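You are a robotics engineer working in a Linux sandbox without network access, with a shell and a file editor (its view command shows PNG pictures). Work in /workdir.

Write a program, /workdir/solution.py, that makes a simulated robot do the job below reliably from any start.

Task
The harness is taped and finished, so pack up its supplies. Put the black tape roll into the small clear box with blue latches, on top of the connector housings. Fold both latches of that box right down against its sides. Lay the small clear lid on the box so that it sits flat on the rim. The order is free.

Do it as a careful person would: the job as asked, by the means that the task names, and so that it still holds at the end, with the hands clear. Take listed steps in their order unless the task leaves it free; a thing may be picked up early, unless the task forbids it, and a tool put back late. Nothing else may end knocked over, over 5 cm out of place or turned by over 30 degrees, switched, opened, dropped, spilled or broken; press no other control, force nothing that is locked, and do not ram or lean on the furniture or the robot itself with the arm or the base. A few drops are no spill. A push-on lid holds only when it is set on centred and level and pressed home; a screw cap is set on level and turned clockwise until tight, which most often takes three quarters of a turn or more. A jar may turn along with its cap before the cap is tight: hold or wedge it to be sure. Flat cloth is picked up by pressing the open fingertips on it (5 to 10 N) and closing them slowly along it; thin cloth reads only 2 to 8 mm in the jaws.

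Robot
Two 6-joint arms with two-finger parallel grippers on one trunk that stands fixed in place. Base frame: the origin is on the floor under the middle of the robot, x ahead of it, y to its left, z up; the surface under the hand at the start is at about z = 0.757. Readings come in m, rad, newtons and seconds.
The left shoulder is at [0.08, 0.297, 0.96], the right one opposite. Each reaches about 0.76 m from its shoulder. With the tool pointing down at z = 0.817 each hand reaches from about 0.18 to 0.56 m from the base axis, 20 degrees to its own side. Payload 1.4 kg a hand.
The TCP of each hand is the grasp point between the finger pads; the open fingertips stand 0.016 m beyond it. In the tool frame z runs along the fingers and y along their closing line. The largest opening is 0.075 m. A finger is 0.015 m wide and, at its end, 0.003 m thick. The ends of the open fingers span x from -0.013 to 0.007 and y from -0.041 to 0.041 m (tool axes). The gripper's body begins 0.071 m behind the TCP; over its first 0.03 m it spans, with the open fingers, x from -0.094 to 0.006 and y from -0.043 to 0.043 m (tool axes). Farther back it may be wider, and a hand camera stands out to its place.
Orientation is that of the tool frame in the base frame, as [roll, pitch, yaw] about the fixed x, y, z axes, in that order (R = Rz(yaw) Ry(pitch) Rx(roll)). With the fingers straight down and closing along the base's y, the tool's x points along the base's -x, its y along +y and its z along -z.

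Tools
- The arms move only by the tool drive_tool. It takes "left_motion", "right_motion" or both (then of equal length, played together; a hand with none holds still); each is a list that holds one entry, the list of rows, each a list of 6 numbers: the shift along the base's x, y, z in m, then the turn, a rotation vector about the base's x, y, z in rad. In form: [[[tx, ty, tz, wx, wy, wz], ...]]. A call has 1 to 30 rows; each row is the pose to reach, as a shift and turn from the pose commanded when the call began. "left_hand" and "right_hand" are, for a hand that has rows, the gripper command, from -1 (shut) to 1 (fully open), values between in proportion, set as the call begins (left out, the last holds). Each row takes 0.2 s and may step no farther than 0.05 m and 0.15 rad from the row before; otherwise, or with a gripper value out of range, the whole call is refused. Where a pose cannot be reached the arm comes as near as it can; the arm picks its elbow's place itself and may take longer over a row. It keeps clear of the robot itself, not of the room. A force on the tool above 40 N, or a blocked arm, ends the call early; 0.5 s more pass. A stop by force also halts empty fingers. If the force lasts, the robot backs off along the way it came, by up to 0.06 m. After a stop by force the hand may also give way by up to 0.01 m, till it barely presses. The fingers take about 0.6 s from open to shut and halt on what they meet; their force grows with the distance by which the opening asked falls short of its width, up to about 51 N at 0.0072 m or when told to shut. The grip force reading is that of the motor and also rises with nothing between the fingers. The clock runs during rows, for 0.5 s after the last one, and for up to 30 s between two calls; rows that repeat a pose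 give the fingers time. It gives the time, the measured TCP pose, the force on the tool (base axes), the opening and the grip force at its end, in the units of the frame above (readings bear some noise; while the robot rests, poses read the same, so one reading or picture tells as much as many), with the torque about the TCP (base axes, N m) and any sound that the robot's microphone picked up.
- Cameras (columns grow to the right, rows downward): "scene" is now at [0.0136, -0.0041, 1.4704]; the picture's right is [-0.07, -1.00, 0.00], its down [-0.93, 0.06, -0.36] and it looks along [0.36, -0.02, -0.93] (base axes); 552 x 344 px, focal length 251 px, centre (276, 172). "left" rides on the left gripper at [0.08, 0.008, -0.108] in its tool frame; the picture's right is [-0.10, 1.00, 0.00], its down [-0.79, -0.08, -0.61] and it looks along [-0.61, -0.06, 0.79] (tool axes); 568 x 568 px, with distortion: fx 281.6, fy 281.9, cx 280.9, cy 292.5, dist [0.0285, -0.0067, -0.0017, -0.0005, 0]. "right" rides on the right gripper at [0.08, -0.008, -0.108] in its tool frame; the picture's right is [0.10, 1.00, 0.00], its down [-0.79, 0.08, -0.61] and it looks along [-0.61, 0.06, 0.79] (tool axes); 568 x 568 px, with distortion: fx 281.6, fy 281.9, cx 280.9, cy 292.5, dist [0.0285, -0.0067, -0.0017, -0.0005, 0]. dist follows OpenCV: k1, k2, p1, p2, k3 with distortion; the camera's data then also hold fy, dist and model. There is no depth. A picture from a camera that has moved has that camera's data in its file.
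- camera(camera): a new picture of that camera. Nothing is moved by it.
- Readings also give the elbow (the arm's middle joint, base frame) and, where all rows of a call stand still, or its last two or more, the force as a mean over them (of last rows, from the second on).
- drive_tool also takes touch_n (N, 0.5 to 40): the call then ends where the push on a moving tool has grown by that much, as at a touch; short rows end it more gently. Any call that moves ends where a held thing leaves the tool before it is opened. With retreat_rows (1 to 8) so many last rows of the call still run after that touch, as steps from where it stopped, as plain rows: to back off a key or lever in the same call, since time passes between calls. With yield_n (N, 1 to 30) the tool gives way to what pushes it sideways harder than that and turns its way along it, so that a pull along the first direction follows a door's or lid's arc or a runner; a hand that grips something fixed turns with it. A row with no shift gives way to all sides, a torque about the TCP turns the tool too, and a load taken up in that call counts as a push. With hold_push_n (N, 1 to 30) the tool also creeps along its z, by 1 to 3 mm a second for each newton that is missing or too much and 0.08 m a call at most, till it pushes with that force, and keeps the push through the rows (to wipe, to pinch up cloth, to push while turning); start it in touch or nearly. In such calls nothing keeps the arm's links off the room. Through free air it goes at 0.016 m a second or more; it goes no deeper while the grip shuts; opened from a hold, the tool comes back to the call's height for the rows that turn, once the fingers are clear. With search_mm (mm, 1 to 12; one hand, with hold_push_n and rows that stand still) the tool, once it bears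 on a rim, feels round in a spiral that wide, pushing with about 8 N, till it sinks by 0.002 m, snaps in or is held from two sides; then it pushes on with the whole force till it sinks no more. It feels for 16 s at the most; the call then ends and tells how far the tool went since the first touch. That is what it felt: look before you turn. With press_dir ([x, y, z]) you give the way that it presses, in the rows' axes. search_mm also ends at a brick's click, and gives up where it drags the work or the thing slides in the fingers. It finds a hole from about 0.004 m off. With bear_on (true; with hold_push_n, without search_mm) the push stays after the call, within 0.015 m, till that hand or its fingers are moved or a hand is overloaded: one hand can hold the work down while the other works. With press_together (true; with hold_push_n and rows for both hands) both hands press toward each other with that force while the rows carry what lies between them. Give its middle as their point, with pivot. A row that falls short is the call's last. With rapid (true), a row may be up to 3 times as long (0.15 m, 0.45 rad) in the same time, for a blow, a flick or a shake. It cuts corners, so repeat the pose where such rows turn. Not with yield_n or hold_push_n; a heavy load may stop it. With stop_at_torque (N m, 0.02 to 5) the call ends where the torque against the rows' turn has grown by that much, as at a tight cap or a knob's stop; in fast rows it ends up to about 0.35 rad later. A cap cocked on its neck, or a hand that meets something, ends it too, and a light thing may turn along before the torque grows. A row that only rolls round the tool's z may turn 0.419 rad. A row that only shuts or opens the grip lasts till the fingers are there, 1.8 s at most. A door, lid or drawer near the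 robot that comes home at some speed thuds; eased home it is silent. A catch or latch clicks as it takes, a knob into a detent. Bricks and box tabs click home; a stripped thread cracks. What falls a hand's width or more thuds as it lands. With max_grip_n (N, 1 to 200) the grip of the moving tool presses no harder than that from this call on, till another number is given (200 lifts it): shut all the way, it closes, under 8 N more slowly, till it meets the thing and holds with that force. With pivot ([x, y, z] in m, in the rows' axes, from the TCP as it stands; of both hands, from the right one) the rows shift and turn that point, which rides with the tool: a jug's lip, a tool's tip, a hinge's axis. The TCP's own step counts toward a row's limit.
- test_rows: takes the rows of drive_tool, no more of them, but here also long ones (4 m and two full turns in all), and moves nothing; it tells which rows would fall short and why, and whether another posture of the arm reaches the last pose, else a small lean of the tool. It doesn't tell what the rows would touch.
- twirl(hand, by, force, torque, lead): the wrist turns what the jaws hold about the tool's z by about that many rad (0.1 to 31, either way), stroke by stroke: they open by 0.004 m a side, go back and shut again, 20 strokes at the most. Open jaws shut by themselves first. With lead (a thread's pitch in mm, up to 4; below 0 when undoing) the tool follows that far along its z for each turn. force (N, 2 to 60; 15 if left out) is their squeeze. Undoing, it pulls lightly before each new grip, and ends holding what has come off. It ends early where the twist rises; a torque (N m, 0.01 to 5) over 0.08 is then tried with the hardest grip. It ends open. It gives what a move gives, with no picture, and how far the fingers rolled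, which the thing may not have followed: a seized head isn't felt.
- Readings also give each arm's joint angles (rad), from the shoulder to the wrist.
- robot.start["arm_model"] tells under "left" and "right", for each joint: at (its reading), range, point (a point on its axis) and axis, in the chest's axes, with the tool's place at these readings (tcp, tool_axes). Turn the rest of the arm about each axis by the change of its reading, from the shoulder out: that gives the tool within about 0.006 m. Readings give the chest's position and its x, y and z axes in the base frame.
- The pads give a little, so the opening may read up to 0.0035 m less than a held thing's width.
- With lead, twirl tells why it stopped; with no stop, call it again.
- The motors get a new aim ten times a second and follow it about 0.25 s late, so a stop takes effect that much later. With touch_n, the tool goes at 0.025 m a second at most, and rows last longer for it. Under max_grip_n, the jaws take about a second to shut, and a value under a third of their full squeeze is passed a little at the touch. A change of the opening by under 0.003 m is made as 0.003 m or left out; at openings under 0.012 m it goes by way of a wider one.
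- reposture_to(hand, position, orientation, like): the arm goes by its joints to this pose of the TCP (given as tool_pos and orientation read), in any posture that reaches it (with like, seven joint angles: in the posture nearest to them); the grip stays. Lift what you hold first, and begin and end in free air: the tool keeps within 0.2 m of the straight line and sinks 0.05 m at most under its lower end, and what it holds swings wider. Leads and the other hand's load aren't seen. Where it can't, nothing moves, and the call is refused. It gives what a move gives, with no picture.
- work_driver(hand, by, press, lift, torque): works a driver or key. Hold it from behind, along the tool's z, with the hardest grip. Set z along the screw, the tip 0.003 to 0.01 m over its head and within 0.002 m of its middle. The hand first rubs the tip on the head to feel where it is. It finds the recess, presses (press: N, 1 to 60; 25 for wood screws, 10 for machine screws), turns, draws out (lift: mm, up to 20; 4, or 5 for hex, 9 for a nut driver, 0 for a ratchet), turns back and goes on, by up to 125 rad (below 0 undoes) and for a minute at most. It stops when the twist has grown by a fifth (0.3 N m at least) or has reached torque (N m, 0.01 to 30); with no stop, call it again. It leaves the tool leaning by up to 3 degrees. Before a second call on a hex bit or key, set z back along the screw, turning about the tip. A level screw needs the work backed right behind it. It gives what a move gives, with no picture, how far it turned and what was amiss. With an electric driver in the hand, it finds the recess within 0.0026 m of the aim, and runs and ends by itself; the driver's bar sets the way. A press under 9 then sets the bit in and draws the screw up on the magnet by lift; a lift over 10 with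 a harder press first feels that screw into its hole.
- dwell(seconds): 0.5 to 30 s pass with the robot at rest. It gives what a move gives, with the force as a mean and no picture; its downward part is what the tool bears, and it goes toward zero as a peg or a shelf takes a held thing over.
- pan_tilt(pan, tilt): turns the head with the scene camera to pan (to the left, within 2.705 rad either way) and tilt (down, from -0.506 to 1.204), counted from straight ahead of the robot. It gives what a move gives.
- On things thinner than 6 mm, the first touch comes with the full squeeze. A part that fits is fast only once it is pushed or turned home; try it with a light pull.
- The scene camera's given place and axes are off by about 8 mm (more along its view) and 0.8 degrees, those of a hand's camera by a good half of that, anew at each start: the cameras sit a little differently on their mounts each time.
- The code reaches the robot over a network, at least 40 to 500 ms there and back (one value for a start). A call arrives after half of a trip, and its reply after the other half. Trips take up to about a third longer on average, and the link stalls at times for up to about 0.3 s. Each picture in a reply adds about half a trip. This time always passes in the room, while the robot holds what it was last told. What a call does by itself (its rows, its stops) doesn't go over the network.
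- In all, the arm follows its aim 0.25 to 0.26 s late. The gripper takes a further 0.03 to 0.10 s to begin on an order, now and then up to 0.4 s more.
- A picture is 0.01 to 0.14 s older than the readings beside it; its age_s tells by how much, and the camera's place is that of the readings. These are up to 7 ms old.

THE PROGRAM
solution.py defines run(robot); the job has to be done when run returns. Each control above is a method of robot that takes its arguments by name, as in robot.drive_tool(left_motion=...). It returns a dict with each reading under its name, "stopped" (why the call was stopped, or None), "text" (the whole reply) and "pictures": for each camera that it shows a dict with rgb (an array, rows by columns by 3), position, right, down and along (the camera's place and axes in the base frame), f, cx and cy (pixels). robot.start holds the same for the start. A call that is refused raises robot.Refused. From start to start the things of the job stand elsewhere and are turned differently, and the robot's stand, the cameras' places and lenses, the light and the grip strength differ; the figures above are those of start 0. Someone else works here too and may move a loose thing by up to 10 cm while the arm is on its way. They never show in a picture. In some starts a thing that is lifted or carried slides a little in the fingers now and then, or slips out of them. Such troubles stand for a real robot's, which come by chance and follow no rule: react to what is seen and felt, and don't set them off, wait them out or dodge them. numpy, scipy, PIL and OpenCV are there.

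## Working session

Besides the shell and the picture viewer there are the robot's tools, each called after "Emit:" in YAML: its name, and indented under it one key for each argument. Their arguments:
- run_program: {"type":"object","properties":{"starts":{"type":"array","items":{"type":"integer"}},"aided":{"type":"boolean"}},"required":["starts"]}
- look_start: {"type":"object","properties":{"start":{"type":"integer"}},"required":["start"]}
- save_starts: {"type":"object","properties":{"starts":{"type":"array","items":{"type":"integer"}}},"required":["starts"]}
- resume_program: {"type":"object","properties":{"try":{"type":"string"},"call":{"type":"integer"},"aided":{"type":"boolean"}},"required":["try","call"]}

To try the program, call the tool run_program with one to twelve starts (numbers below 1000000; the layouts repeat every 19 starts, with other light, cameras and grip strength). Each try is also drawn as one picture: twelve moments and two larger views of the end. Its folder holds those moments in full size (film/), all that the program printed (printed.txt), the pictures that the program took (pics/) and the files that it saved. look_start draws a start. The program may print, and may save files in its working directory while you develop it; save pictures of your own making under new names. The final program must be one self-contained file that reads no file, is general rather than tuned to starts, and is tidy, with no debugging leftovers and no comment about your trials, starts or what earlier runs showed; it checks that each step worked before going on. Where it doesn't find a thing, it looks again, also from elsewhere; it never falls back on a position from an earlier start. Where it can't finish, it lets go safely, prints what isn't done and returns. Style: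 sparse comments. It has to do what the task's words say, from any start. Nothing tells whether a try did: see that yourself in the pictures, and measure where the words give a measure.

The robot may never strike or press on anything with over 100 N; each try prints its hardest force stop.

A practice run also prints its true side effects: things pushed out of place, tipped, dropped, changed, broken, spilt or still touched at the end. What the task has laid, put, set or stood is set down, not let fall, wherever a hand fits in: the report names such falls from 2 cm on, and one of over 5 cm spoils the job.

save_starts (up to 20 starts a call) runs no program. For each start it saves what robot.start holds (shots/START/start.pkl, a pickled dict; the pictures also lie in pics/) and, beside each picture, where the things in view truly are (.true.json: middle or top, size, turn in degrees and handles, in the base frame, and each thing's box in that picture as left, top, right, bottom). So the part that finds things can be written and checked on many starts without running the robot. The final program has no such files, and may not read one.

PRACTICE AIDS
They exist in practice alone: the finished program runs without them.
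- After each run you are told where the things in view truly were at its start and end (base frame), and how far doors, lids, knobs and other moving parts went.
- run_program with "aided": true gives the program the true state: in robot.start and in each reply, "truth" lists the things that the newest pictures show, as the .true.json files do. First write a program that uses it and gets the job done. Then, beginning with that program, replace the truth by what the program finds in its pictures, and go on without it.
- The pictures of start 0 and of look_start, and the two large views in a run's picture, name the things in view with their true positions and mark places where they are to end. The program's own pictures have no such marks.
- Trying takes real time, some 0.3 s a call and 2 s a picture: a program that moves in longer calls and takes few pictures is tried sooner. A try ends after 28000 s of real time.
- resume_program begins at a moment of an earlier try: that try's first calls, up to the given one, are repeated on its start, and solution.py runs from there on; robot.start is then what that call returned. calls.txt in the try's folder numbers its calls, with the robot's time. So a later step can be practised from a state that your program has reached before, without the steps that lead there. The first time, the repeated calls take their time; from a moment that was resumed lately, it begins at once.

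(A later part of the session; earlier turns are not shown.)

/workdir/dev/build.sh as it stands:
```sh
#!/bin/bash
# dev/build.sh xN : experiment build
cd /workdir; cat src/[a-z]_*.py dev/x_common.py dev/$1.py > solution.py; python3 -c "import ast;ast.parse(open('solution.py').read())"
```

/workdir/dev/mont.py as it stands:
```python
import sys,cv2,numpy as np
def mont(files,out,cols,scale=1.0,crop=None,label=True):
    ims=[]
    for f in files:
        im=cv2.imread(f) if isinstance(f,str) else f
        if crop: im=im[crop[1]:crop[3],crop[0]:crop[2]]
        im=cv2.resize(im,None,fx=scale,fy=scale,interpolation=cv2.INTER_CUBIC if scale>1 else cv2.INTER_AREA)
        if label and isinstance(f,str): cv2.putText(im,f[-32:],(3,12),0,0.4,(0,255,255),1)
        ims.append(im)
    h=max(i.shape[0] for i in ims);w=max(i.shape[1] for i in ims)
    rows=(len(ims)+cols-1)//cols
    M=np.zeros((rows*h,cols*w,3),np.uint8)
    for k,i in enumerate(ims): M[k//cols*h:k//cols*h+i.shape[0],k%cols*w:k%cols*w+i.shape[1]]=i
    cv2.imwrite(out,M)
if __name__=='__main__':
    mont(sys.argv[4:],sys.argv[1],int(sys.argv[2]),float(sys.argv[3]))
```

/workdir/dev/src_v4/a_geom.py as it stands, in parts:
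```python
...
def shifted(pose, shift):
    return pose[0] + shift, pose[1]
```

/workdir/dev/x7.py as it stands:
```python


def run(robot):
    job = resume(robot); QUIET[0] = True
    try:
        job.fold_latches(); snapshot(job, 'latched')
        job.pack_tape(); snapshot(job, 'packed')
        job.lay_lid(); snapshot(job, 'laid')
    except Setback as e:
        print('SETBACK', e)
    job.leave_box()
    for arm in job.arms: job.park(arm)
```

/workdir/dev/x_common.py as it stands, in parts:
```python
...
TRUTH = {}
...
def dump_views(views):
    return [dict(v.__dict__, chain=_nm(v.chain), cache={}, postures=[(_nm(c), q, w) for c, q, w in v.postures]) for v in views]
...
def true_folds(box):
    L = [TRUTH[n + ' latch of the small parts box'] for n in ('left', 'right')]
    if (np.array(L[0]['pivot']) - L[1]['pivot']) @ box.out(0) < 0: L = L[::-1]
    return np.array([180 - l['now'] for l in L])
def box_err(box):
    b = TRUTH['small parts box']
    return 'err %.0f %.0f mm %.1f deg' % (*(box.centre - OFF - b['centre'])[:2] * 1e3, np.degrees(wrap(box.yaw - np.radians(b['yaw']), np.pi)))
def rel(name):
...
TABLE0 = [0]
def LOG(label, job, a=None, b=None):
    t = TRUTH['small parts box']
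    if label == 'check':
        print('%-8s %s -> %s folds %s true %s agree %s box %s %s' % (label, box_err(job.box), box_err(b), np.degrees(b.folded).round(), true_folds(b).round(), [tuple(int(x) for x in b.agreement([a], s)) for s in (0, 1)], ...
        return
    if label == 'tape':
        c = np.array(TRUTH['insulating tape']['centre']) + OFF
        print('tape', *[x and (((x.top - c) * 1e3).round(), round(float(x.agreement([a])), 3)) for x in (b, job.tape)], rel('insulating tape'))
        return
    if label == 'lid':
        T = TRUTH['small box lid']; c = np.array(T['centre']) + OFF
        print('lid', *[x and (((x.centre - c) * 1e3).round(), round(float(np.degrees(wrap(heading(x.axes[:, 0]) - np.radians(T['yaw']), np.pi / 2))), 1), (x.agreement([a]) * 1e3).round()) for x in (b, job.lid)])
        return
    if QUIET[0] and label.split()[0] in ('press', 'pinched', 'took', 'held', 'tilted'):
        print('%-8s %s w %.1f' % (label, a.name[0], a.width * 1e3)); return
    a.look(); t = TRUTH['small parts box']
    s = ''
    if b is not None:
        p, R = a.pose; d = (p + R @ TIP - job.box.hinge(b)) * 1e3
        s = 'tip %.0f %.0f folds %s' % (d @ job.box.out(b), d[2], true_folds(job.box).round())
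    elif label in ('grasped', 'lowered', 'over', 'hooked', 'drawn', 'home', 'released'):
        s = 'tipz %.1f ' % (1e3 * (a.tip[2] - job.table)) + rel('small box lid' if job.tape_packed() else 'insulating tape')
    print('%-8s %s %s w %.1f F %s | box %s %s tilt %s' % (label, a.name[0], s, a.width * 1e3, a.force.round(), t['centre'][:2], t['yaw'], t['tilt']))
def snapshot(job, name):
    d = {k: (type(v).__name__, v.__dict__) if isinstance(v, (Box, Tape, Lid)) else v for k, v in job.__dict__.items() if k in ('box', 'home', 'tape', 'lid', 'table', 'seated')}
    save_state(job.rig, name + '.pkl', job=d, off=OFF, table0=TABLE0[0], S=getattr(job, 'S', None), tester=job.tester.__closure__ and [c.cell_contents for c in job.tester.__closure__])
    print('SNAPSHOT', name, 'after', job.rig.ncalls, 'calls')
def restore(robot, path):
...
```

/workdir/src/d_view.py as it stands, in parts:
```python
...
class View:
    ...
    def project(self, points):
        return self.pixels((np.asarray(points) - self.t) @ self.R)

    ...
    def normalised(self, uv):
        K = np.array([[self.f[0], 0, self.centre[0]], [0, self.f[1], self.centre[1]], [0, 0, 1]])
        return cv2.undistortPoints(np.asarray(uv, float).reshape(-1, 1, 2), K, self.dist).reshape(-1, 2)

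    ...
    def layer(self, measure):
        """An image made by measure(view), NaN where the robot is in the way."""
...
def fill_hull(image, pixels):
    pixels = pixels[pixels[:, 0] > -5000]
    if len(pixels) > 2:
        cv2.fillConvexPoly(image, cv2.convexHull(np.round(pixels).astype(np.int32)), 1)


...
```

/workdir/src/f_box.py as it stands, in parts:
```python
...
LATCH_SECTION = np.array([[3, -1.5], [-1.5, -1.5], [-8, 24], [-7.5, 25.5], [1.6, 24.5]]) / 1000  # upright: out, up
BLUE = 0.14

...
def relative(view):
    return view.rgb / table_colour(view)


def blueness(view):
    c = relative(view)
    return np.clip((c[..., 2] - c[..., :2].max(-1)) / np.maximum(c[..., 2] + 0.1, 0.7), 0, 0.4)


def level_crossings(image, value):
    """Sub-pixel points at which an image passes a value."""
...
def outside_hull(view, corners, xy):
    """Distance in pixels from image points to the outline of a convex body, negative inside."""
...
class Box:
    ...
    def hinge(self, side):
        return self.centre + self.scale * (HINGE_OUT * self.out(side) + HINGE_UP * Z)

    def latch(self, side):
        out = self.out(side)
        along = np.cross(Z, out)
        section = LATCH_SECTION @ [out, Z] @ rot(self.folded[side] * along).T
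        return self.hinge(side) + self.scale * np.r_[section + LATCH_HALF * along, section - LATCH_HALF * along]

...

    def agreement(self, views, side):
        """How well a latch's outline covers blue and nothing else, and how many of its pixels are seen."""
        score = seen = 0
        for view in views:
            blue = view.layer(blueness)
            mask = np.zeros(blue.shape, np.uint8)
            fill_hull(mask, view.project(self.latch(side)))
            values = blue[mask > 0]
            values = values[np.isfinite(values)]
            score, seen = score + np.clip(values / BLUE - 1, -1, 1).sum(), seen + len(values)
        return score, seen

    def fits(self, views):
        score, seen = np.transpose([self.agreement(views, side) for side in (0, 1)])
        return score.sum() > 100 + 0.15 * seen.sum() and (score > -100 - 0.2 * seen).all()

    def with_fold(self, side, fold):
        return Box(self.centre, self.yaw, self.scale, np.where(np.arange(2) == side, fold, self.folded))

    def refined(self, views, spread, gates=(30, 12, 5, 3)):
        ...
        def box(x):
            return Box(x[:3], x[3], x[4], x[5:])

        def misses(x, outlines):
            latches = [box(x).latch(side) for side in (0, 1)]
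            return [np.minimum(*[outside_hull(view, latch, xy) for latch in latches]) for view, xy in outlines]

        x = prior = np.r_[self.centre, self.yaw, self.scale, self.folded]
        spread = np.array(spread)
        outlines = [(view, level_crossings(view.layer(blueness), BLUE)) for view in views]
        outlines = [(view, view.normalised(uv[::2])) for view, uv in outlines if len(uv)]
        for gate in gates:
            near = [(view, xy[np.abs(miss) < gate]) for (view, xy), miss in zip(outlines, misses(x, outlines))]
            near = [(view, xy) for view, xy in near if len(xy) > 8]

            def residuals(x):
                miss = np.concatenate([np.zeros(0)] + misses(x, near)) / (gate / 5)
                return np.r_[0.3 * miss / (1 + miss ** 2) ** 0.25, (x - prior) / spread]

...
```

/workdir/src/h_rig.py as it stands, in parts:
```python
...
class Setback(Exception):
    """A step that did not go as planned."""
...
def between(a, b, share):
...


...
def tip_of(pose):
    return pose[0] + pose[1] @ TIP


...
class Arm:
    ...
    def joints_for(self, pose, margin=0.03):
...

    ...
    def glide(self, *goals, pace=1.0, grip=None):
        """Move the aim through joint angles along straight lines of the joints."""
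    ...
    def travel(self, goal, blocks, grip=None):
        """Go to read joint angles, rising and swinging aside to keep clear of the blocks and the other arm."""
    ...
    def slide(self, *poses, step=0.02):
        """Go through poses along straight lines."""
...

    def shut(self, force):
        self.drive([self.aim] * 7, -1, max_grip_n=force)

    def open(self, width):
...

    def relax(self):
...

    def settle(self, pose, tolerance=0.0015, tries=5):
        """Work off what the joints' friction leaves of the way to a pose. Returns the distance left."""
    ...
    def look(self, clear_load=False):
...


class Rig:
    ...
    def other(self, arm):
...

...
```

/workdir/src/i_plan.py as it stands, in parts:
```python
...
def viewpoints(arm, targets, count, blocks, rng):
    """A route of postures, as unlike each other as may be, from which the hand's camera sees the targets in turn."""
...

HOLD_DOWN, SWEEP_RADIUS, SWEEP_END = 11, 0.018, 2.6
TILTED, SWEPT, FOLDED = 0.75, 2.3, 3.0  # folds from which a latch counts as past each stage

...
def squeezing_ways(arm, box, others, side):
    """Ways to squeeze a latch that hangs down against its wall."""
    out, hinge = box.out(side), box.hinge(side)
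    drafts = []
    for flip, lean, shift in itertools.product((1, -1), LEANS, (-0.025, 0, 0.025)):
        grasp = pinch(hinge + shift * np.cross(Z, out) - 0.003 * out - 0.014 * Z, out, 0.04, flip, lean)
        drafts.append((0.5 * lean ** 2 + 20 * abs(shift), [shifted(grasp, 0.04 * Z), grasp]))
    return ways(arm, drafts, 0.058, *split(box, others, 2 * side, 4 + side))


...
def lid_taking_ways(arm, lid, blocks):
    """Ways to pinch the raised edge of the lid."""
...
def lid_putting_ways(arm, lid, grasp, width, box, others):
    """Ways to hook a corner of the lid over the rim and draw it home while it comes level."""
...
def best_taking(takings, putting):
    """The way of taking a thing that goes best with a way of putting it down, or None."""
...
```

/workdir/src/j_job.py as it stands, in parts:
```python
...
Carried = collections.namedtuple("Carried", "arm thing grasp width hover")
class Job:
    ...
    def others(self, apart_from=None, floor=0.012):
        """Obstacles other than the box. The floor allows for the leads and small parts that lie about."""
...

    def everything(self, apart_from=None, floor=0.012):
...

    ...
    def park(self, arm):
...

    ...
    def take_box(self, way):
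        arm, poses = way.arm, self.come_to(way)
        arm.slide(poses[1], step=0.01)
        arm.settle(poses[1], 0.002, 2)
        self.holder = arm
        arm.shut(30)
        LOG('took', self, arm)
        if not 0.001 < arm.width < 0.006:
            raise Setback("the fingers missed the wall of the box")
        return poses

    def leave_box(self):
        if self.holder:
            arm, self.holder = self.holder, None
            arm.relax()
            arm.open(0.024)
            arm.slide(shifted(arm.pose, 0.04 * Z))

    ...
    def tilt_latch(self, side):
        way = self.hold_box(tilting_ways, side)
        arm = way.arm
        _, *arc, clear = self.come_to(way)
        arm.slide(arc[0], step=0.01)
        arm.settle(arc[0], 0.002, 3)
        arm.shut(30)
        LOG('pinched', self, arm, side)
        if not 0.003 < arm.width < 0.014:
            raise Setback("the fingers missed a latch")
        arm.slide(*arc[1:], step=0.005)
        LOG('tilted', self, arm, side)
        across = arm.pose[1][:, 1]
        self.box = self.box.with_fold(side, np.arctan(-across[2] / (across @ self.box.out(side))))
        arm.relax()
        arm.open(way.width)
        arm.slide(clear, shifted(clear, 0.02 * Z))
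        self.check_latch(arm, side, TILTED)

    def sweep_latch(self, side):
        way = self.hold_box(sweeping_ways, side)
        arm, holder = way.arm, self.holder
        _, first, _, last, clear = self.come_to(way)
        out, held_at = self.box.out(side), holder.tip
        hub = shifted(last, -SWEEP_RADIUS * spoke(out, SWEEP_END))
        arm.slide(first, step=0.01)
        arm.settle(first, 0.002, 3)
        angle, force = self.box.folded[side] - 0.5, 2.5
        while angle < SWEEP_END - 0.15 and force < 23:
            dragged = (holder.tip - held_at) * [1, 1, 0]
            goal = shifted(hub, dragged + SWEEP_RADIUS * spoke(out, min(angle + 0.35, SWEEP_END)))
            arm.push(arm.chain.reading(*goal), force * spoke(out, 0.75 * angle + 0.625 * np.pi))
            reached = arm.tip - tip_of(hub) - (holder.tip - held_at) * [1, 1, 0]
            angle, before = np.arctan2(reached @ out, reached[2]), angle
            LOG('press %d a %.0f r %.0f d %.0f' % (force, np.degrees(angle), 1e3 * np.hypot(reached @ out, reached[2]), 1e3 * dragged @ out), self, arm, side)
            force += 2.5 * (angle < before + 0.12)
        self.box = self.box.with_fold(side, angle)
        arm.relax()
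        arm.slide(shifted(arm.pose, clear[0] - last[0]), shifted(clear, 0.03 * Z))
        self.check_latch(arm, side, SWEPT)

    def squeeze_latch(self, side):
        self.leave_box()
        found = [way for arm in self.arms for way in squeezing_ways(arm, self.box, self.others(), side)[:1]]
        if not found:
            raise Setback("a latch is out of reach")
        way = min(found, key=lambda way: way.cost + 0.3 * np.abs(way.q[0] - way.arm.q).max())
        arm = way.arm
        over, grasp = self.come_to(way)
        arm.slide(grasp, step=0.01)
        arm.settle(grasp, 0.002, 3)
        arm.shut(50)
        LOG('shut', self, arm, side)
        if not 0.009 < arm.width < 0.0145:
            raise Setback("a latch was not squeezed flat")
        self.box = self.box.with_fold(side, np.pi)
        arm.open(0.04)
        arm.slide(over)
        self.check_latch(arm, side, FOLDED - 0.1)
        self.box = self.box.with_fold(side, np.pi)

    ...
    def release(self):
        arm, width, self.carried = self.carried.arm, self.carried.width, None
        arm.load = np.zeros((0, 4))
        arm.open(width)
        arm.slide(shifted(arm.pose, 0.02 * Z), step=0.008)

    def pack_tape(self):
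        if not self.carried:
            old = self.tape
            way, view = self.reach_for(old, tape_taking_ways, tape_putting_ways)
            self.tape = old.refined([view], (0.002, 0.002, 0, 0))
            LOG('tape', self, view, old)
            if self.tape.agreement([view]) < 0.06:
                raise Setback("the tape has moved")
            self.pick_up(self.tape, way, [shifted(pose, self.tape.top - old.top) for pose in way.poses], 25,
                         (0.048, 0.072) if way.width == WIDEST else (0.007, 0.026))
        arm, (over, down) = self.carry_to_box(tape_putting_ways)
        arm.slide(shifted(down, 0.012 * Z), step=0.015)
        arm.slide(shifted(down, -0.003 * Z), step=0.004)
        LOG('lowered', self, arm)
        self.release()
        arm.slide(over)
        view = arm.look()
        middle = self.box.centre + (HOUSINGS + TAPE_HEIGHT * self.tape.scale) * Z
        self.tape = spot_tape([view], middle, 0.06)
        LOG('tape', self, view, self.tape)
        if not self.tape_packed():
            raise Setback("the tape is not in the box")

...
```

```bash
cd /workdir; cat > dev/sub.py <<'EOF'
def sub(f,a,b):
    f='/workdir/'+f;s=open(f).read(); assert s.count(a)==1,(f,a,s.count(a)); open(f,'w').write(s.replace(a,b))
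def cut(f,a,b,new):
    f='/workdir/'+f;s=open(f).read(); i=s.index(a); j=s.index(b,i) if b else len(s); open(f,'w').write(s[:i]+new+s[j:])
EOF
python3 - <<'EOF'
exec(open('/workdir/dev/sub.py').read())
f='src/h_rig.py'
sub(f,'''    def shut(self, force):''','''    def withdraw(self, shift):
        goal = shifted(self.pose, shift)
        if self.joints_for(goal, 0) is None:
            self.glide(self.q - 2 * shift[2] * np.eye(6)[1], pace=0.5)
        else:
            self.slide(goal, step=0.01)

    def shut(self, force):''')
f='src/j_job.py'
sub(f,'''            arm, self.holder = self.holder, None
            arm.relax()
            arm.open(0.024)
            arm.slide(shifted(arm.pose, 0.04 * Z))''','''            self.park(self.rig.other(self.holder))
            arm, self.holder = self.holder, None
            arm.relax()
            arm.open(0.024)
            arm.withdraw(0.04 * Z)''')
sub(f,"arm.slide(clear, shifted(clear, 0.02 * Z))","arm.slide(clear)")
sub(f,"arm.slide(shifted(arm.pose, clear[0] - last[0]), shifted(clear, 0.03 * Z))","arm.withdraw(clear[0] - last[0] + 0.02 * Z)")
sub(f,"        arm.slide(shifted(arm.pose, 0.02 * Z), step=0.008)","        arm.withdraw(0.05 * Z)")
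sub(f,"        self.release()\n        arm.slide(over)\n","        self.release()\n")
EOF
bash dev/build.sh x7
```

```text
(no output)
```

Emit:
resume_program:
  try: "016_start9"
  call: 64
  aided: true

```text
start 9: the program ran to its end; ended at 214 s after 52 calls; force stops 0; side effects: small box was pushed out of place; small box is still touched; small box latch b is still touched; picture: runs/027_start9/film.png
truly, at the start (base frame, m): left latch of the small parts box middle [0.529, 0.062, 0.821], turned to 180.0 degrees (shut 0.0, open 180.0); right latch of the small parts box middle [0.481, -0.054, 0.821], turned to 180.0 degrees (shut 0.0, open 180.0); insulating tape middle [0.581, -0.181, 0.768], turned 152.0 degrees; small parts box middle [0.505, 0.004, 0.785], turned -113.0 degrees; small box lid middle [0.362, -0.182, 0.767], turned -137.0 degrees; small box rim top [0.505, 0.004, 0.812], turned -113.0 degrees; connector housing middle [0.451, -0.007, 0.766], turned 176.0 degrees; connector housing middle [0.479, -0.018, 0.766], turned -14.0 degrees; connector housing middle [0.463, 0.022, 0.766], turned 154.0 degrees; connector housing middle [0.508, -0.03, 0.766], turned -4.0 degrees; grey lead terminal farther from the olive bench middle [0.542, -0.237, 0.759], turned 166.0 degrees; connector housing middle [0.491, 0.01, 0.766], turned -94.0 degrees; connector housing middle [0.536, -0.042, 0.766], turned -136.0 degrees; connector housing middle [0.519, -0.002, 0.766], turned -113.0 degrees; connector housing middle [0.475, 0.05, 0.766], turned -112.0 degrees; connector housing middle [0.503, 0.038, 0.766], turned 136.0 degrees
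truly, at the end (base frame, m): left latch of the small parts box middle [0.261, -0.384, 0.994], turned to 180.0 degrees (shut 0.0, open 180.0); right latch of the small parts box middle [0.199, -0.508, 0.994], turned to 29.7 degrees (shut 0.0, open 180.0); insulating tape middle [0.581, -0.181, 0.768], turned 152.0 degrees; small parts box middle [0.227, -0.444, 0.971], turned -115.0 degrees; small box lid middle [0.362, -0.182, 0.767], turned -137.0 degrees; small box rim top [0.233, -0.441, 0.998], turned -115.0 degrees; connector housing middle [0.196, -0.468, 0.961], turned -18.0 degrees; connector housing middle [0.223, -0.482, 0.957], turned -7.0 degrees; connector housing middle [0.169, -0.455, 0.966], turned 172.0 degrees; connector housing middle [0.25, -0.495, 0.953], turned -138.0 degrees; connector housing middle [0.209, -0.441, 0.956], turned -96.0 degrees; connector housing middle [0.236, -0.454, 0.951], turned -115.0 degrees; connector housing middle [0.182, -0.428, 0.96], turned 151.0 degrees; connector housing middle [0.263, -0.468, 0.947], turned -47.0 degrees; connector housing middle [0.221, -0.414, 0.95], turned 133.0 degrees; connector housing middle [0.248, -0.427, 0.945], turned 43.0 degrees
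truly, parts that move: left latch of the small parts box turns from 0 (shut) to 180 (open) degrees: 180 at the start, 180 to 180 on the way, 180 at the end; right latch of the small parts box turns from 0 (shut) to 180 (open) degrees: 180 at the start, 29.7 to 180 on the way, 29.7 at the end; test button slides from 0 (shut) to 4 (open) mm: -0 at the start, -0 to -0 on the way, -0 at the end
start 9
check    err 0 0 mm 0.4 deg -> err -0 -1 mm 0.4 deg folds [2. 0.] true [0. 0.] agree [(15228, 16540), (2135, 3215)] box [0.505, 0.004] -113.0
took     l w 2.6
held     l w 2.6
check    err -2 -1 mm 0.4 deg -> err 0 -0 mm 0.2 deg folds [ 1. -0.] true [0. 0.] agree [(3744, 6670), (2429, 3757)] box [0.507, 0.004] -113.0
pinched  r w 9.9
tilted   r w 9.0
check    err -1 2 mm 0.2 deg -> err 1 1 mm -0.4 deg folds [ 1. 68.] true [ 0. 68.] agree [(3037, 3669), (3044, 3727)] box [0.508, 0.002] -113.0
check    err 1 1 mm -0.4 deg -> err 1 2 mm -0.3 deg folds [-1. 68.] true [ 0. 68.] agree [(2624, 3765), (3409, 3789)] box [0.508, 0.002] -113.0
press 2 a 50 r 17 d 0 r w 0.6
press 2 a 50 r 17 d -0 r w 0.6
press 5 a 55 r 17 d -0 r w 0.3
press 7 a 60 r 17 d -0 r w 0.3
press 10 a 63 r 17 d 0 r w 0.0
press 12 a 93 r 21 d -0 r w 0.0
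press 12 a 97 r 18 d 0 r w 0.3
press 15 a 103 r 20 d -0 r w 0.0
press 17 a 117 r 20 d -1 r w 0.0
press 17 a 123 r 19 d -0 r w 0.3
press 20 a 127 r 18 d -0 r w 0.3
press 22 a 133 r 17 d -1 r w 0.0
check    err -1 -1 mm -0.3 deg -> err 1 1 mm 0.2 deg folds [ -0. 141.] true [  0. 137.] agree [(2508, 3420), (5640, 5971)] box [0.51, 0.005] -113.0
check    err 1 2 mm 0.2 deg -> err -1 1 mm 1.1 deg folds [ -2. 138.] true [  0. 137.] agree [(5157, 7322), (6026, 6769)] box [0.51, 0.004] -113.0
shut     r tip -8 -14 folds [  0. 146.] w 31.6 F [-3. -2.  1.] | box [0.515, 0.015] -112.0 tilt 4
SETBACK a latch was not squeezed flat
```

```bash
cd /workdir; python3 - <<'EOF'
exec(open('/workdir/dev/sub.py').read())
f='src/i_plan.py'
sub(f,"HOLD_DOWN, SWEEP_RADIUS, SWEEP_END = 11, 0.018, 2.6","HOLD_DOWN, SWEEP_RADIUS, SWEEP_END, SQUEEZE_DEPTH = 12, 0.019, 2.6, 0.017")
sub(f,"0.75, 2.3, 3.0","0.75, 2.1, 3.0")
sub(f,"- 0.003 * out - 0.014 * Z, out, 0.04, flip, lean)","- 0.003 * out - SQUEEZE_DEPTH * Z, out, 0.06, flip, lean)")
f='src/j_job.py'
sub(f,'''        arm.shut(30)
        LOG('pinched\'''','''        arm.shut(50)
        LOG('pinched\'''')
sub(f,"while angle < SWEEP_END - 0.15 and force < 23:","while angle < SWEEP_END - 0.15 and force < (21 if angle > 2.25 else 31):")
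cut(f,'''        arm.slide(grasp, step=0.01)
        arm.settle(grasp, 0.002, 3)
        arm.shut(50)''','''        self.box = self.box.with_fold(side, np.pi)
        arm.open''','''        # A finger that bears on the latch's lip jams, so the bites start above the lip and follow it down.
        depth = np.clip(self.box.hinge(side)[2] - self.box.latch(side)[2, 2] - 0.004, 0.003, SQUEEZE_DEPTH)
        for _ in range(8):
            bite = shifted(grasp, (SQUEEZE_DEPTH - depth) * Z)
            arm.slide(bite, step=0.01)
            arm.settle(bite, 0.0015, 3)
            arm.shut(200)
            LOG('shut %.0f' % (depth * 1e3), self, arm, side)
            if depth == SQUEEZE_DEPTH and arm.width < 0.0145:
                break
            depth = depth - 0.003 if arm.width > 0.026 else min(depth + 0.005, SQUEEZE_DEPTH)
            arm.open(way.width)
        if not 0.008 < arm.width < 0.0145:
            raise Setback("a latch was not squeezed flat")
''')
sub('dev/x7.py',"    job.leave_box()\n    for arm in job.arms: job.park(arm)","        return\n    for arm in job.arms: job.park(arm)")
sub('dev/x_common.py',"        print('%-8s %s w %.1f' % (label, a.name[0], a.width * 1e3)); return","        print(label[6:] + ';' if label[1] == 'r' else '%s %s w %.1f;' % (label, a.name[0], a.width * 1e3), end=' '); return")
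sub('dev/x_common.py',"print('%-8s %s -> %s folds %s true %s agree %s box %s %s' % (label, box_err(job.box), box_err(b), np.degrees(b.folded).round(), true_folds(b).round(), [tuple(int(x) for x in b.agreement([a], s)) for s in (0, 1)], t['centre'][:2], t['yaw']))",
 "print('chk %s folds %.0f %.0f true %.0f %.0f agree %s box %.0f %.0f %.0f' % (box_err(b), *np.degrees(b.folded), *true_folds(b), ' '.join('%d/%d' % b.agreement([a], s) for s in (0, 1)), *np.array(t['centre'][:2]) * 1e3, t['yaw']))")
sub('dev/x_common.py',"'err %.0f %.0f mm %.1f deg'","'err %.0f %.0f %.1f'")
EOF
bash dev/build.sh x7
```

```text
(no output)
```

Emit:
resume_program:
  try: "016_start9"
  call: 64
  aided: true

```text
start 9: the program ran to its end; ended at 257 s after 88 calls; force stops 0; side effects: small box is still touched; picture: runs/028_start9/film.png
truly, at the start (base frame, m): left latch of the small parts box middle [0.529, 0.062, 0.821], turned to 180.0 degrees (shut 0.0, open 180.0); right latch of the small parts box middle [0.481, -0.054, 0.821], turned to 180.0 degrees (shut 0.0, open 180.0); insulating tape middle [0.581, -0.181, 0.768], turned 152.0 degrees; small parts box middle [0.505, 0.004, 0.785], turned -113.0 degrees; small box lid middle [0.362, -0.182, 0.767], turned -137.0 degrees; small box rim top [0.505, 0.004, 0.812], turned -113.0 degrees; connector housing middle [0.451, -0.007, 0.766], turned 176.0 degrees; connector housing middle [0.479, -0.018, 0.766], turned -14.0 degrees; connector housing middle [0.463, 0.022, 0.766], turned 154.0 degrees; connector housing middle [0.508, -0.03, 0.766], turned -4.0 degrees; grey lead terminal farther from the olive bench middle [0.542, -0.237, 0.759], turned 166.0 degrees; connector housing middle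 [0.491, 0.01, 0.766], turned -94.0 degrees; connector housing middle [0.536, -0.042, 0.766], turned -136.0 degrees; connector housing middle [0.519, -0.002, 0.766], turned -113.0 degrees; connector housing middle [0.475, 0.05, 0.766], turned -112.0 degrees; connector housing middle [0.503, 0.038, 0.766], turned 136.0 degrees
truly, at the end (base frame, m): left latch of the small parts box middle [0.537, 0.064, 0.821], turned to 180.0 degrees (shut 0.0, open 180.0); right latch of the small parts box middle [0.483, -0.053, 0.792], turned to -0.0 degrees (shut 0.0, open 180.0); insulating tape middle [0.581, -0.181, 0.768], turned 152.0 degrees; small parts box middle [0.51, 0.006, 0.785], turned -115.0 degrees; small box lid middle [0.362, -0.182, 0.767], turned -137.0 degrees; small box rim top [0.51, 0.006, 0.812], turned -115.0 degrees; connector housing middle [0.537, -0.043, 0.766], turned -137.0 degrees; connector housing middle [0.551, -0.013, 0.766], turned -45.0 degrees; connector housing middle [0.51, -0.029, 0.766], turned -5.0 degrees; connector housing middle [0.522, -0.003, 0.766], turned -116.0 degrees; connector housing middle [0.564, 0.014, 0.766], turned -1.0 degrees; connector housing middle [0.509, 0.038, 0.766], turned 133.0 degrees; connector housing middle [0.536, 0.027, 0.766], turned 43.0 degrees; connector housing middle [0.482, -0.018, 0.766], turned -16.0 degrees; connector housing middle [0.48, 0.052, 0.766], turned -115.0 degrees; connector housing middle [0.495, 0.012, 0.766], turned -94.0 degrees
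truly, parts that move: left latch of the small parts box turns from 0 (shut) to 180 (open) degrees: 180 at the start, 180 to 180 on the way, 180 at the end; right latch of the small parts box turns from 0 (shut) to 180 (open) degrees: 180 at the start, -0 to 180 on the way, -0 at the end
start 9
chk err -0 -1 0.3 folds 1 0 true 0 0 agree 15190/16591 2142/3169 box 505 4 -113
took l w 2.6; held l w 2.6; chk err 0 -0 0.1 folds -0 -0 true 0 0 agree 4098/6619 2379/3680 box 507 3 -113
pinched r w 8.7; tilted r w 8.4; chk err 1 1 -0.3 folds -0 69 true 0 69 agree 2979/3575 2863/3595 box 509 3 -113
chk err 1 2 -0.1 folds -2 69 true 0 69 agree 2554/3573 3734/4068 box 509 3 -113
2 a 55 r 18 d 0; 2 a 56 r 18 d 0; 5 a 61 r 18 d -0; 7 a 63 r 18 d -0; 10 a 67 r 18 d 0; 12 a 96 r 23 d 0; 12 a 100 r 21 d 0; 15 a 107 r 22 d 0; 15 a 118 r 21 d 0; 15 a 121 r 21 d 0; 17 a 126 r 20 d -0; 20 a 136 r 20 d -0; 20 a 139 r 19 d -1; chk err 2 2 -0.6 folds -3 148 true 0 147 agree 2506/3338 5124/5262 box 511 6 -112
chk err 1 -1 -0.0 folds -3 147 true 0 147 agree 5546/7526 5526/6319 box 511 5 -113
shut 12  r tip -2 -12 folds [  0. 180.] w 11.9 F [ 0. -0.  3.] | box [0.51, 0.003] -113.0 tilt 3
shut 17  r tip -1 -17 folds [  0. 180.] w 12.8 F [-3. -1. -1.] | box [0.51, 0.002] -113.0 tilt 0
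shut 17  r tip -5 -12 folds [  0. 180.] w 11.9 F [5. 2. 0.] | box [0.511, 0.005] -113.0 tilt 0
chk err -0 -0 0.3 folds -3 179 true 0 180 agree 5410/7043 3006/3716 box 511 5 -113
chk err 1 1 -1.1 folds -3 180 true 0 180 agree 2086/2491 15609/16217 box 511 5 -113
took r w 2.6; held r w 2.6; chk err -0 2 0.3 folds -1 180 true 0 180 agree 1116/2792 -2053/5142 box 510 6 -115
SETBACK the box is not as it was expected
```

```bash
cd /workdir; ls runs/028_start9/pics | grep png | tail -4; python3 dev/mont.py dev/a.png 2 0.9 $(ls runs/028_start9/pics/*.png | tail -3 | sed -n '1p;3p')
```

```text
167_right.png
170_right.png
174_right.png
184_left.png
```

View /workdir/dev/a.png

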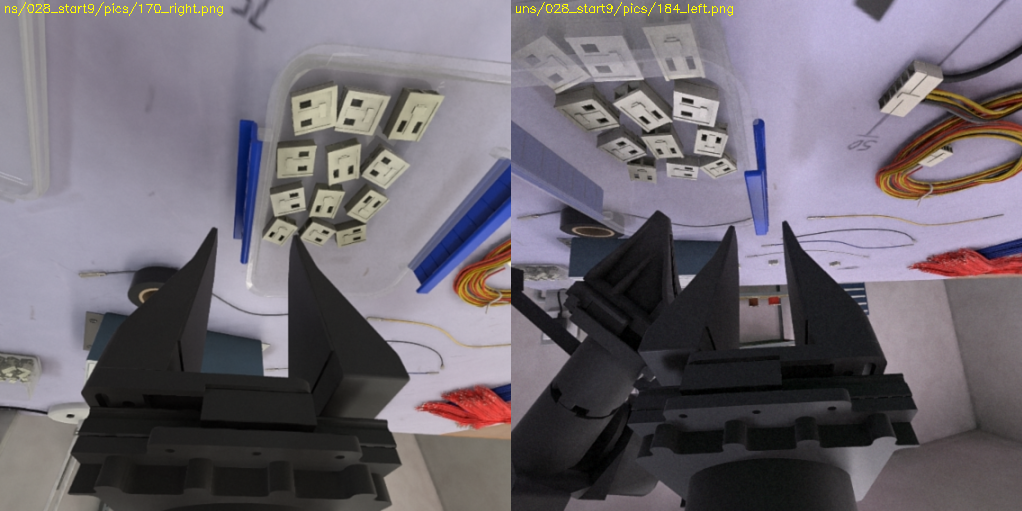

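```bash
cd /workdir; export OMP_NUM_THREADS=1 OPENBLAS_NUM_THREADS=1; python3 - <<'EOF'
import cv2,numpy as np
im=cv2.imread('runs/028_start9/pics/184_left.png')[...,::-1].astype(float)
w=np.median(im[100:140,310:380].reshape(-1,3),0);c=im/w
b=np.clip((c[...,2]-c[...,:2].max(-1))/np.maximum(c[...,2]+0.1,0.7),0,0.4)
for n,s in (('through',np.s_[165:200,10:60]),('direct',np.s_[200:250,268:280]),('table',np.s_[20:200,300:370]),('wall',np.s_[215:240,130:230]),('tester',np.s_[270:300,70:110])):print(n,np.percentile(b[s],[5,50,95]).round(3))
exec(open('/workdir/dev/sub.py').read())
f='src/f_box.py'
cut(f,'    def agreement(self, views, side):','    def fits(','''    def covered(self, view, side, margin=0):
        """Blueness of the pixels inside a latch's outline."""
        blue = view.layer(blueness)
        mask = np.zeros(blue.shape, np.uint8)
        fill_hull(mask, view.project(self.latch(side)))
        values = blue[cv2.dilate(mask, np.ones((2 * margin + 1,) * 2)) > 0]
        return values[np.isfinite(values)]

    def edge_level(self, view, side):
        """Blueness at a latch's edge, which is lower where it is seen through clear plastic."""
        return np.clip(0.45 * np.percentile(np.r_[0, self.covered(view, side, 10)], 85), *BLUE)

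    def agreement(self, views, side):
        """How well a latch's outline covers blue and nothing else, and how many of its pixels are seen."""
        values = np.concatenate([self.covered(view, side) / self.edge_level(view, side) for view in views])
        return np.clip(values - 1, -1, 1).sum(), len(values)

''')
sub(f,'BLUE = 0.14','BLUE = (0.045, 0.14)')
sub(f,'''    c = relative(view)
    return np.clip((c[..., 2] - c[..., :2].max(-1))''','''    c = cv2.GaussianBlur(relative(view), (0, 0), 0.7)
    return np.clip((c[..., 2] - c[..., :2].max(-1))''')
cut(f,'        def misses(x, outlines):','            def residuals','''        def misses(x, outlines):
            latches = [box(x).latch(side) for side in (0, 1)]
            return [outside_hull(view, latches[side], xy) for view, side, xy in outlines]

        x = prior = np.r_[self.centre, self.yaw, self.scale, self.folded]
        spread = np.array(spread)
        outlines = [(view, side, level_crossings(view.layer(blueness), self.edge_level(view, side)))
                    for view in views for side in (0, 1)]
        outlines = [(view, side, view.normalised(uv[::2])) for view, side, uv in outlines if len(uv)]
        for gate in gates:
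            near = [(view, side, xy[np.abs(miss) < gate]) for (view, side, xy), miss in zip(outlines, misses(x, outlines))]
            near = [outline for outline in near if len(outline[2]) > 8]

''')
sub('src/j_job.py','if depth == SQUEEZE_DEPTH and arm.width < 0.0145:','if depth > SQUEEZE_DEPTH - 0.002 and arm.width < 0.0145:')
sub('dev/x_common.py','''def LOG(label, job, a=None, b=None):
''','''SEEN = []
def keep(label, view, job):
    import copy
    SEEN.append((label, dump_views([view])[0], copy.deepcopy({k: v for k, v in TRUTH.items() if 'housing' not in k}), {k: copy.deepcopy(getattr(job, k).__dict__) for k in ('box', 'tape', 'lid') if getattr(job, k)}))
def LOG(label, job, a=None, b=None):
    if isinstance(a, View): keep(label, a, job)
''')
sub('dev/x_common.py',"    a.look(); t = TRUTH","    keep(label, a.look(True), job); t = TRUTH")
sub('dev/x_common.py',"    print('SNAPSHOT'","    if SEEN: pickle.dump(SEEN, open(name + '_seen.pkl', 'wb')); SEEN.clear()\n    print('SNAPSHOT'")
sub('dev/x7.py',"        print('SETBACK', e)\n","        print('SETBACK', e); snapshot(job, 'setback')\n")
EOF
bash dev/build.sh x7
```

```text
through [0.005 0.097 0.127]
direct [0.162 0.208 0.312]
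table [0.    0.013 0.034]
wall [0.    0.005 0.02 ]
tester [0.    0.042 0.063]
```

Emit:
resume_program:
  try: "016_start9"
  call: 64
  aided: true

```text
start 9: the program ran to its end; ended at 386 s after 162 calls; force stops 0; side effects: small lid is still touched; picture: runs/029_start9/film.png
truly, at the start (base frame, m): left latch of the small parts box middle [0.529, 0.062, 0.821], turned to 180.0 degrees (shut 0.0, open 180.0); right latch of the small parts box middle [0.481, -0.054, 0.821], turned to 180.0 degrees (shut 0.0, open 180.0); insulating tape middle [0.581, -0.181, 0.768], turned 152.0 degrees; small parts box middle [0.505, 0.004, 0.785], turned -113.0 degrees; small box lid middle [0.362, -0.182, 0.767], turned -137.0 degrees; small box rim top [0.505, 0.004, 0.812], turned -113.0 degrees; connector housing middle [0.451, -0.007, 0.766], turned 176.0 degrees; connector housing middle [0.479, -0.018, 0.766], turned -14.0 degrees; connector housing middle [0.463, 0.022, 0.766], turned 154.0 degrees; connector housing middle [0.508, -0.03, 0.766], turned -4.0 degrees; grey lead terminal farther from the olive bench middle [0.542, -0.237, 0.759], turned 166.0 degrees; connector housing middle [0.491, 0.01, 0.766], turned -94.0 degrees; connector housing middle [0.536, -0.042, 0.766], turned -136.0 degrees; connector housing middle [0.519, -0.002, 0.766], turned -113.0 degrees; connector housing middle [0.475, 0.05, 0.766], turned -112.0 degrees; connector housing middle [0.503, 0.038, 0.766], turned 136.0 degrees
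truly, at the end (base frame, m): left latch of the small parts box middle [0.541, 0.064, 0.792], turned to -0.0 degrees (shut 0.0, open 180.0); right latch of the small parts box middle [0.487, -0.054, 0.792], turned to -0.0 degrees (shut 0.0, open 180.0); insulating tape middle [0.514, 0.005, 0.781], turned 151.0 degrees; small parts box middle [0.514, 0.005, 0.785], turned -115.0 degrees; small box lid middle [0.5, 0.002, 0.858], turned -115.0 degrees; small box rim top [0.514, 0.005, 0.812], turned -115.0 degrees; connector housing middle [0.512, 0.039, 0.766], turned 132.0 degrees; connector housing middle [0.484, 0.052, 0.766], turned -114.0 degrees; connector housing middle [0.539, 0.026, 0.766], turned 42.0 degrees; connector housing middle [0.499, 0.011, 0.766], turned -95.0 degrees; connector housing middle [0.471, 0.023, 0.766], turned 152.0 degrees; connector housing middle [0.527, -0.001, 0.766], turned -117.0 degrees; connector housing middle [0.568, 0.015, 0.766], turned 0.0 degrees; connector housing middle [0.554, -0.014, 0.766], turned -46.0 degrees; connector housing middle [0.486, -0.017, 0.766], turned -16.0 degrees; connector housing middle [0.458, -0.004, 0.766], turned 174.0 degrees
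truly, parts that move: left latch of the small parts box turns from 0 (shut) to 180 (open) degrees: 180 at the start, -0 to 180 on the way, -0 at the end; right latch of the small parts box turns from 0 (shut) to 180 (open) degrees: 180 at the start, -0 to 180 on the way, -0 at the end; tester power switch turns from -22 (shut) to 22 (open) degrees: -22 at the start, -22 to -22 on the way, -22 at the end; test button slides from 0 (shut) to 4 (open) mm: -0 at the start, -0 to -0 on the way, -0 at the end
 0; 10 a 63 r 15 d 0; 12 a 97 r 19 d 0; 12 a 113 r 21 d 0; 12 a 119 r 19 d 0; 15 a 132 r 20 d 0; 15 a 140 r 19 d 0; chk err 2 2 -0.1 folds -1 147 true 0 136 agree 2391/3285 4800/4888 box 514 1 -112
chk err 2 -2 -0.4 folds -3 146 true 0 136 agree 5503/7272 5569/6243 box 514 1 -112
shut 11  r tip -4 -9 folds [  0. 180.] w 11.6 F [0. 0. 0.] | box [0.513, -0.001] -112.0 tilt 1
shut 16  r tip -5 -16 folds [  0. 180.] w 12.5 F [0. 0. 0.] | box [0.514, 0.0] -112.0 tilt 0
chk err 1 -1 -0.9 folds -4 179 true 0 180 agree 5452/7238 2830/3693 box 514 0 -112
chk err 1 1 -1.5 folds -4 180 true 0 180 agree 2155/2678 15657/16225 box 514 0 -112
took r w 2.6; held r w 2.6; chk err -2 1 -0.1 folds -3 178 true 0 180 agree 1170/3173 3956/4989 box 513 1 -114
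pinched l w 8.4; tilted l w 8.7; chk err -3 -7 3.9 folds 77 178 true 68 180 agree 296/2482 1893/3369 box 513 1 -115
chk err 1 1 1.2 folds 77 178 true 68 180 agree 2623/4543 3481/4512 box 513 1 -115
2 a 57 r 21 d 0; 2 a 59 r 21 d -0; 5 a 63 r 21 d -0; 7 a 66 r 21 d 0; 10 a 68 r 21 d 0; 12 a 116 r 27 d 0; 12 a 140 r 25 d 0; 12 a 149 r 23 d -0; chk err 1 -2 -0.2 folds 144 178 true 142 180 agree 4979/5310 3225/4178 box 512 1 -114
chk err 0 1 -0.5 folds 145 177 true 142 180 agree 5122/6069 4544/6029 box 512 1 -114
shut 11  l tip -2 -9 folds [180. 180.] w 11.3 F [ 0. -0. -0.] | box [0.514, 0.004] -115.0 tilt 1
shut 16  l tip -2 -12 folds [180. 180.] w 11.6 F [-0.  1.  1.] | box [0.514, 0.005] -115.0 tilt 0
chk err 1 2 0.7 folds 180 177 true 180 180 agree 2139/3181 4496/5956 box 514 5 -115
SNAPSHOT latched after 122 calls
tape (array([-1., -0.,  8.]), 0.277) (array([-1., -0.,  8.]), 0.283) tape 140 139 z 11 yaw 87 tilt 3
grasped  r tipz 5.8 tape 140 140 z 11 yaw 87 tilt 2 w 62.1 F [-4. -1.  0.] | box [0.514, 0.005] -115.0 tilt 0
chk err 0 -2 -0.0 folds 180 181 true 180 180 agree 326/435 11179/12546 box 514 5 -115
lowered  r tipz 20.1 tape -0 1 z 25 yaw 86 tilt 2 w 62.1 F [4. 3. 2.] | box [0.514, 0.005] -115.0 tilt 0
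tape (array([-2., -2., 11.]), 0.232) (array([-2., -2., 11.]), 0.232) tape 0 0 z 24 yaw 86 tilt 0
SNAPSHOT packed after 145 calls
lid (array([-0., -0., -9.]), 0.1, array([46.,  8., 20.,  3.])) (array([ 1., -3., -9.]), 0.4, array([44., 58., 25., 14.]))
grasped  l tipz 12.5  lid 231 -58 z 11 yaw -22 tilt 0 w 5.2 F [ 1. -2.  0.] | box [0.514, 0.005] -115.0 tilt 0
chk err -0 -1 0.6 folds 179 181 true 180 180 agree 1306/2104 -3317/4574 box 514 5 -115
SETBACK the box is not as it was expected
SNAPSHOT setback after 162 calls
```

```bash
cd /workdir; python3 dev/mont.py dev/a.png 2 1.0 $(ls runs/029_start9/pics/*.png | tail -3 | sed -n '1p;3p')
```

```text
(no output)
```

View /workdir/dev/a.png

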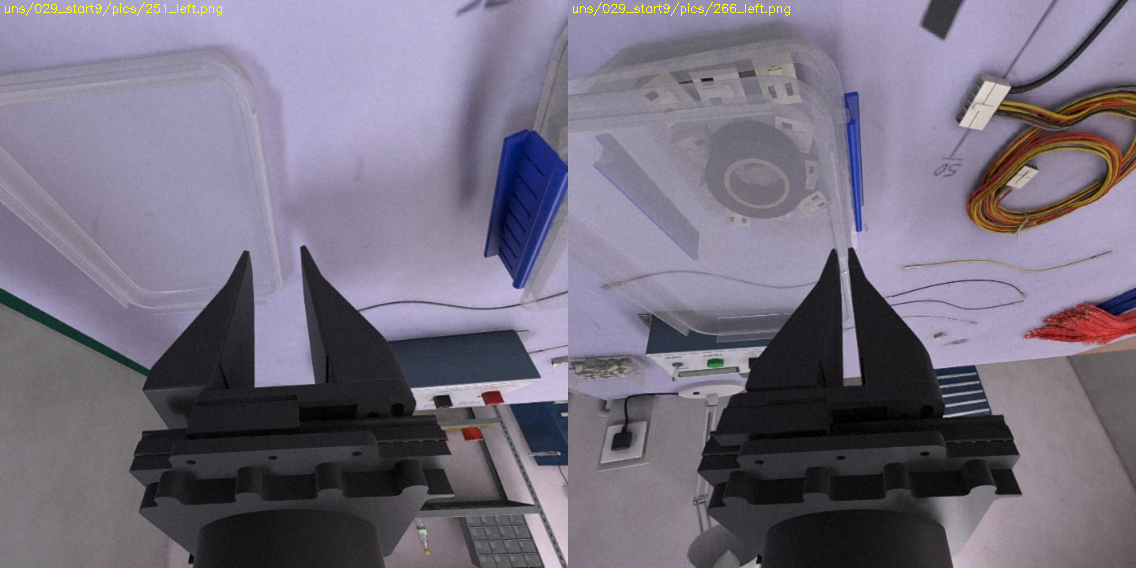

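```bash
cd /workdir; cat > dev/x11.py <<'EOF'


def run(robot):
    job = restore(robot, '/workdir/runs/029_start9/setback.pkl')
    arm = job.rig.left
    way = best_taking(lid_taking_ways(arm, job.lid, job.everything(job.lid, -0.005)), lambda way: lid_putting_ways(way.arm, job.lid, way.poses[1], way.width, job.box, job.others(job.lid)))
    job.carried = Carried(arm, job.lid, way.poses[1], way.width, None)
    over, hooked, drawn, home, _ = lid_putting_ways(arm, job.lid, way.poses[1], way.width, job.box, job.others())[0].poses
    other = job.rig.right
    qs = viewpoints(other, [job.box.centre + 0.05 * Z], 3, job.everything(), job.rng)
    other.travel(qs[0], job.everything())
    def L(n): keep(n + '2', other.look(), job); LOG(n, job, arm)
    arm.settle(over); L('over')
    arm.slide(hooked, step=0.005); L('hooked')
    arm.slide(drawn, step=0.002); L('drawn')
    arm.slide(between(drawn, home, 0.5), step=0.002); L('home')
    arm.slide(home, step=0.002); L('home')
    print('planned tipz', [round(1e3 * (tip_of(p)[2] - job.table), 1) for p in (over, hooked, drawn, home)])
    job.release(); L('released')
    job.park(arm)
    for q in viewpoints(other, [job.box.centre + 0.05 * Z], 4, job.everything(), job.rng):
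        other.travel(q, job.everything()); keep('after', other.look(), job)
    snapshot(job, 'laid')
EOF
bash dev/build.sh x11
```

```text
(no output)
```

Emit:
resume_program:
  try: "029_start9"
  call: 226
  aided: true

```text
start 9: the program ran to its end; ended at 428 s after 34 calls; force stops 0; side effects: none; picture: runs/030_start9/film.png
truly, at the start (base frame, m): left latch of the small parts box middle [0.529, 0.062, 0.821], turned to 180.0 degrees (shut 0.0, open 180.0); right latch of the small parts box middle [0.481, -0.054, 0.821], turned to 180.0 degrees (shut 0.0, open 180.0); insulating tape middle [0.581, -0.181, 0.768], turned 152.0 degrees; small parts box middle [0.505, 0.004, 0.785], turned -113.0 degrees; small box lid middle [0.362, -0.182, 0.767], turned -137.0 degrees; small box rim top [0.505, 0.004, 0.812], turned -113.0 degrees; connector housing middle [0.451, -0.007, 0.766], turned 176.0 degrees; connector housing middle [0.479, -0.018, 0.766], turned -14.0 degrees; connector housing middle [0.463, 0.022, 0.766], turned 154.0 degrees; connector housing middle [0.508, -0.03, 0.766], turned -4.0 degrees; grey lead terminal farther from the olive bench middle [0.542, -0.237, 0.759], turned 166.0 degrees; connector housing middle [0.491, 0.01, 0.766], turned -94.0 degrees; connector housing middle [0.536, -0.042, 0.766], turned -136.0 degrees; connector housing middle [0.519, -0.002, 0.766], turned -113.0 degrees; connector housing middle [0.475, 0.05, 0.766], turned -112.0 degrees; connector housing middle [0.503, 0.038, 0.766], turned 136.0 degrees
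truly, at the end (base frame, m): left latch of the small parts box middle [0.541, 0.064, 0.792], turned to -0.0 degrees (shut 0.0, open 180.0); right latch of the small parts box middle [0.487, -0.055, 0.792], turned to -0.0 degrees (shut 0.0, open 180.0); insulating tape middle [0.515, 0.005, 0.781], turned 151.0 degrees; small parts box middle [0.514, 0.005, 0.785], turned -115.0 degrees; small box lid middle [0.523, 0.005, 0.822], turned -115.0 degrees; small box rim top [0.514, 0.005, 0.812], turned -115.0 degrees; tester power switch middle [0.651, -0.285, 0.835], turned to -22.0 degrees (shut -22.0, open 22.0); test button middle [0.688, -0.254, 0.824], slid to -0.0 (shut 0.0, open 0.004); grey lead terminal farther from the olive bench middle [0.542, -0.237, 0.759], turned 166.0 degrees; grey lead middle [0.626, -0.133, 0.759]; connector housing middle [0.54, -0.043, 0.766], turned -139.0 degrees; connector housing middle [0.514, -0.029, 0.766], turned -5.0 degrees; connector housing middle [0.554, -0.014, 0.766], turned -45.0 degrees; connector housing middle [0.486, -0.017, 0.766], turned -16.0 degrees; connector housing middle [0.527, -0.001, 0.766], turned -117.0 degrees; connector housing middle [0.568, 0.015, 0.766], turned 0.0 degrees
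truly, parts that move: left latch of the small parts box turns from 0 (shut) to 180 (open) degrees: 180 at the start, -0 to 180 on the way, -0 at the end; right latch of the small parts box turns from 0 (shut) to 180 (open) degrees: 180 at the start, -0 to 180 on the way, -0 at the end; tester power switch turns from -22 (shut) to 22 (open) degrees: -22 at the start, -22 to -22 on the way, -22 at the end; test button slides from 0 (shut) to 4 (open) mm: -0 at the start, -0 to -0 on the way, -0 at the end
over     l tipz 113.4  lid 10 -9 z 108 yaw 1 tilt 8 w 5.2 F [ 4. -2.  0.] | box [0.514, 0.005] -115.0 tilt 0
hooked   l tipz 82.1  lid 10 -11 z 76 yaw 0 tilt 8 w 5.2 F [-7.  4.  1.] | box [0.514, 0.005] -115.0 tilt 0
drawn    l tipz 81.1  lid 2 -0 z 76 yaw 0 tilt 7 w 5.2 F [-6.  3. -0.] | box [0.514, 0.005] -115.0 tilt 0
home     l tipz 72.5  lid 0 1 z 71 yaw 0 tilt 3 w 5.2 F [-10.   5.  -0.] | box [0.514, 0.005] -115.0 tilt 0
home     l tipz 64.6  lid -4 8 z 66 yaw 0 tilt 0 w 5.2 F [-14.   7.  -1.] | box [0.514, 0.005] -115.0 tilt 0
planned tipz [np.float64(112.1), np.float64(82.1), np.float64(82.1), np.float64(62.5)]
released l tipz 113.0  lid -4 8 z 65 yaw 0 tilt 0 w 26.1 F [-9.  5. -1.] | box [0.514, 0.005] -115.0 tilt 0
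SNAPSHOT laid after 34 calls
```

```bash
cd /workdir; python3 - <<'EOF'
exec(open('/workdir/dev/sub.py').read())
sub('dev/x11.py',"    other = job.rig.right\n","    hooked, drawn, home = [shifted(p, -0.007 * Z) for p in (hooked, drawn, home)]\n    other = job.rig.right\n")
sub('dev/x11.py',"    arm.slide(between(drawn, home, 0.5), step=0.002); L('home')\n","    for s in (0.3, 0.6, 0.8): arm.slide(between(drawn, home, s), step=0.002); L('home')\n")
EOF
bash dev/build.sh x11
```

```text
(no output)
```

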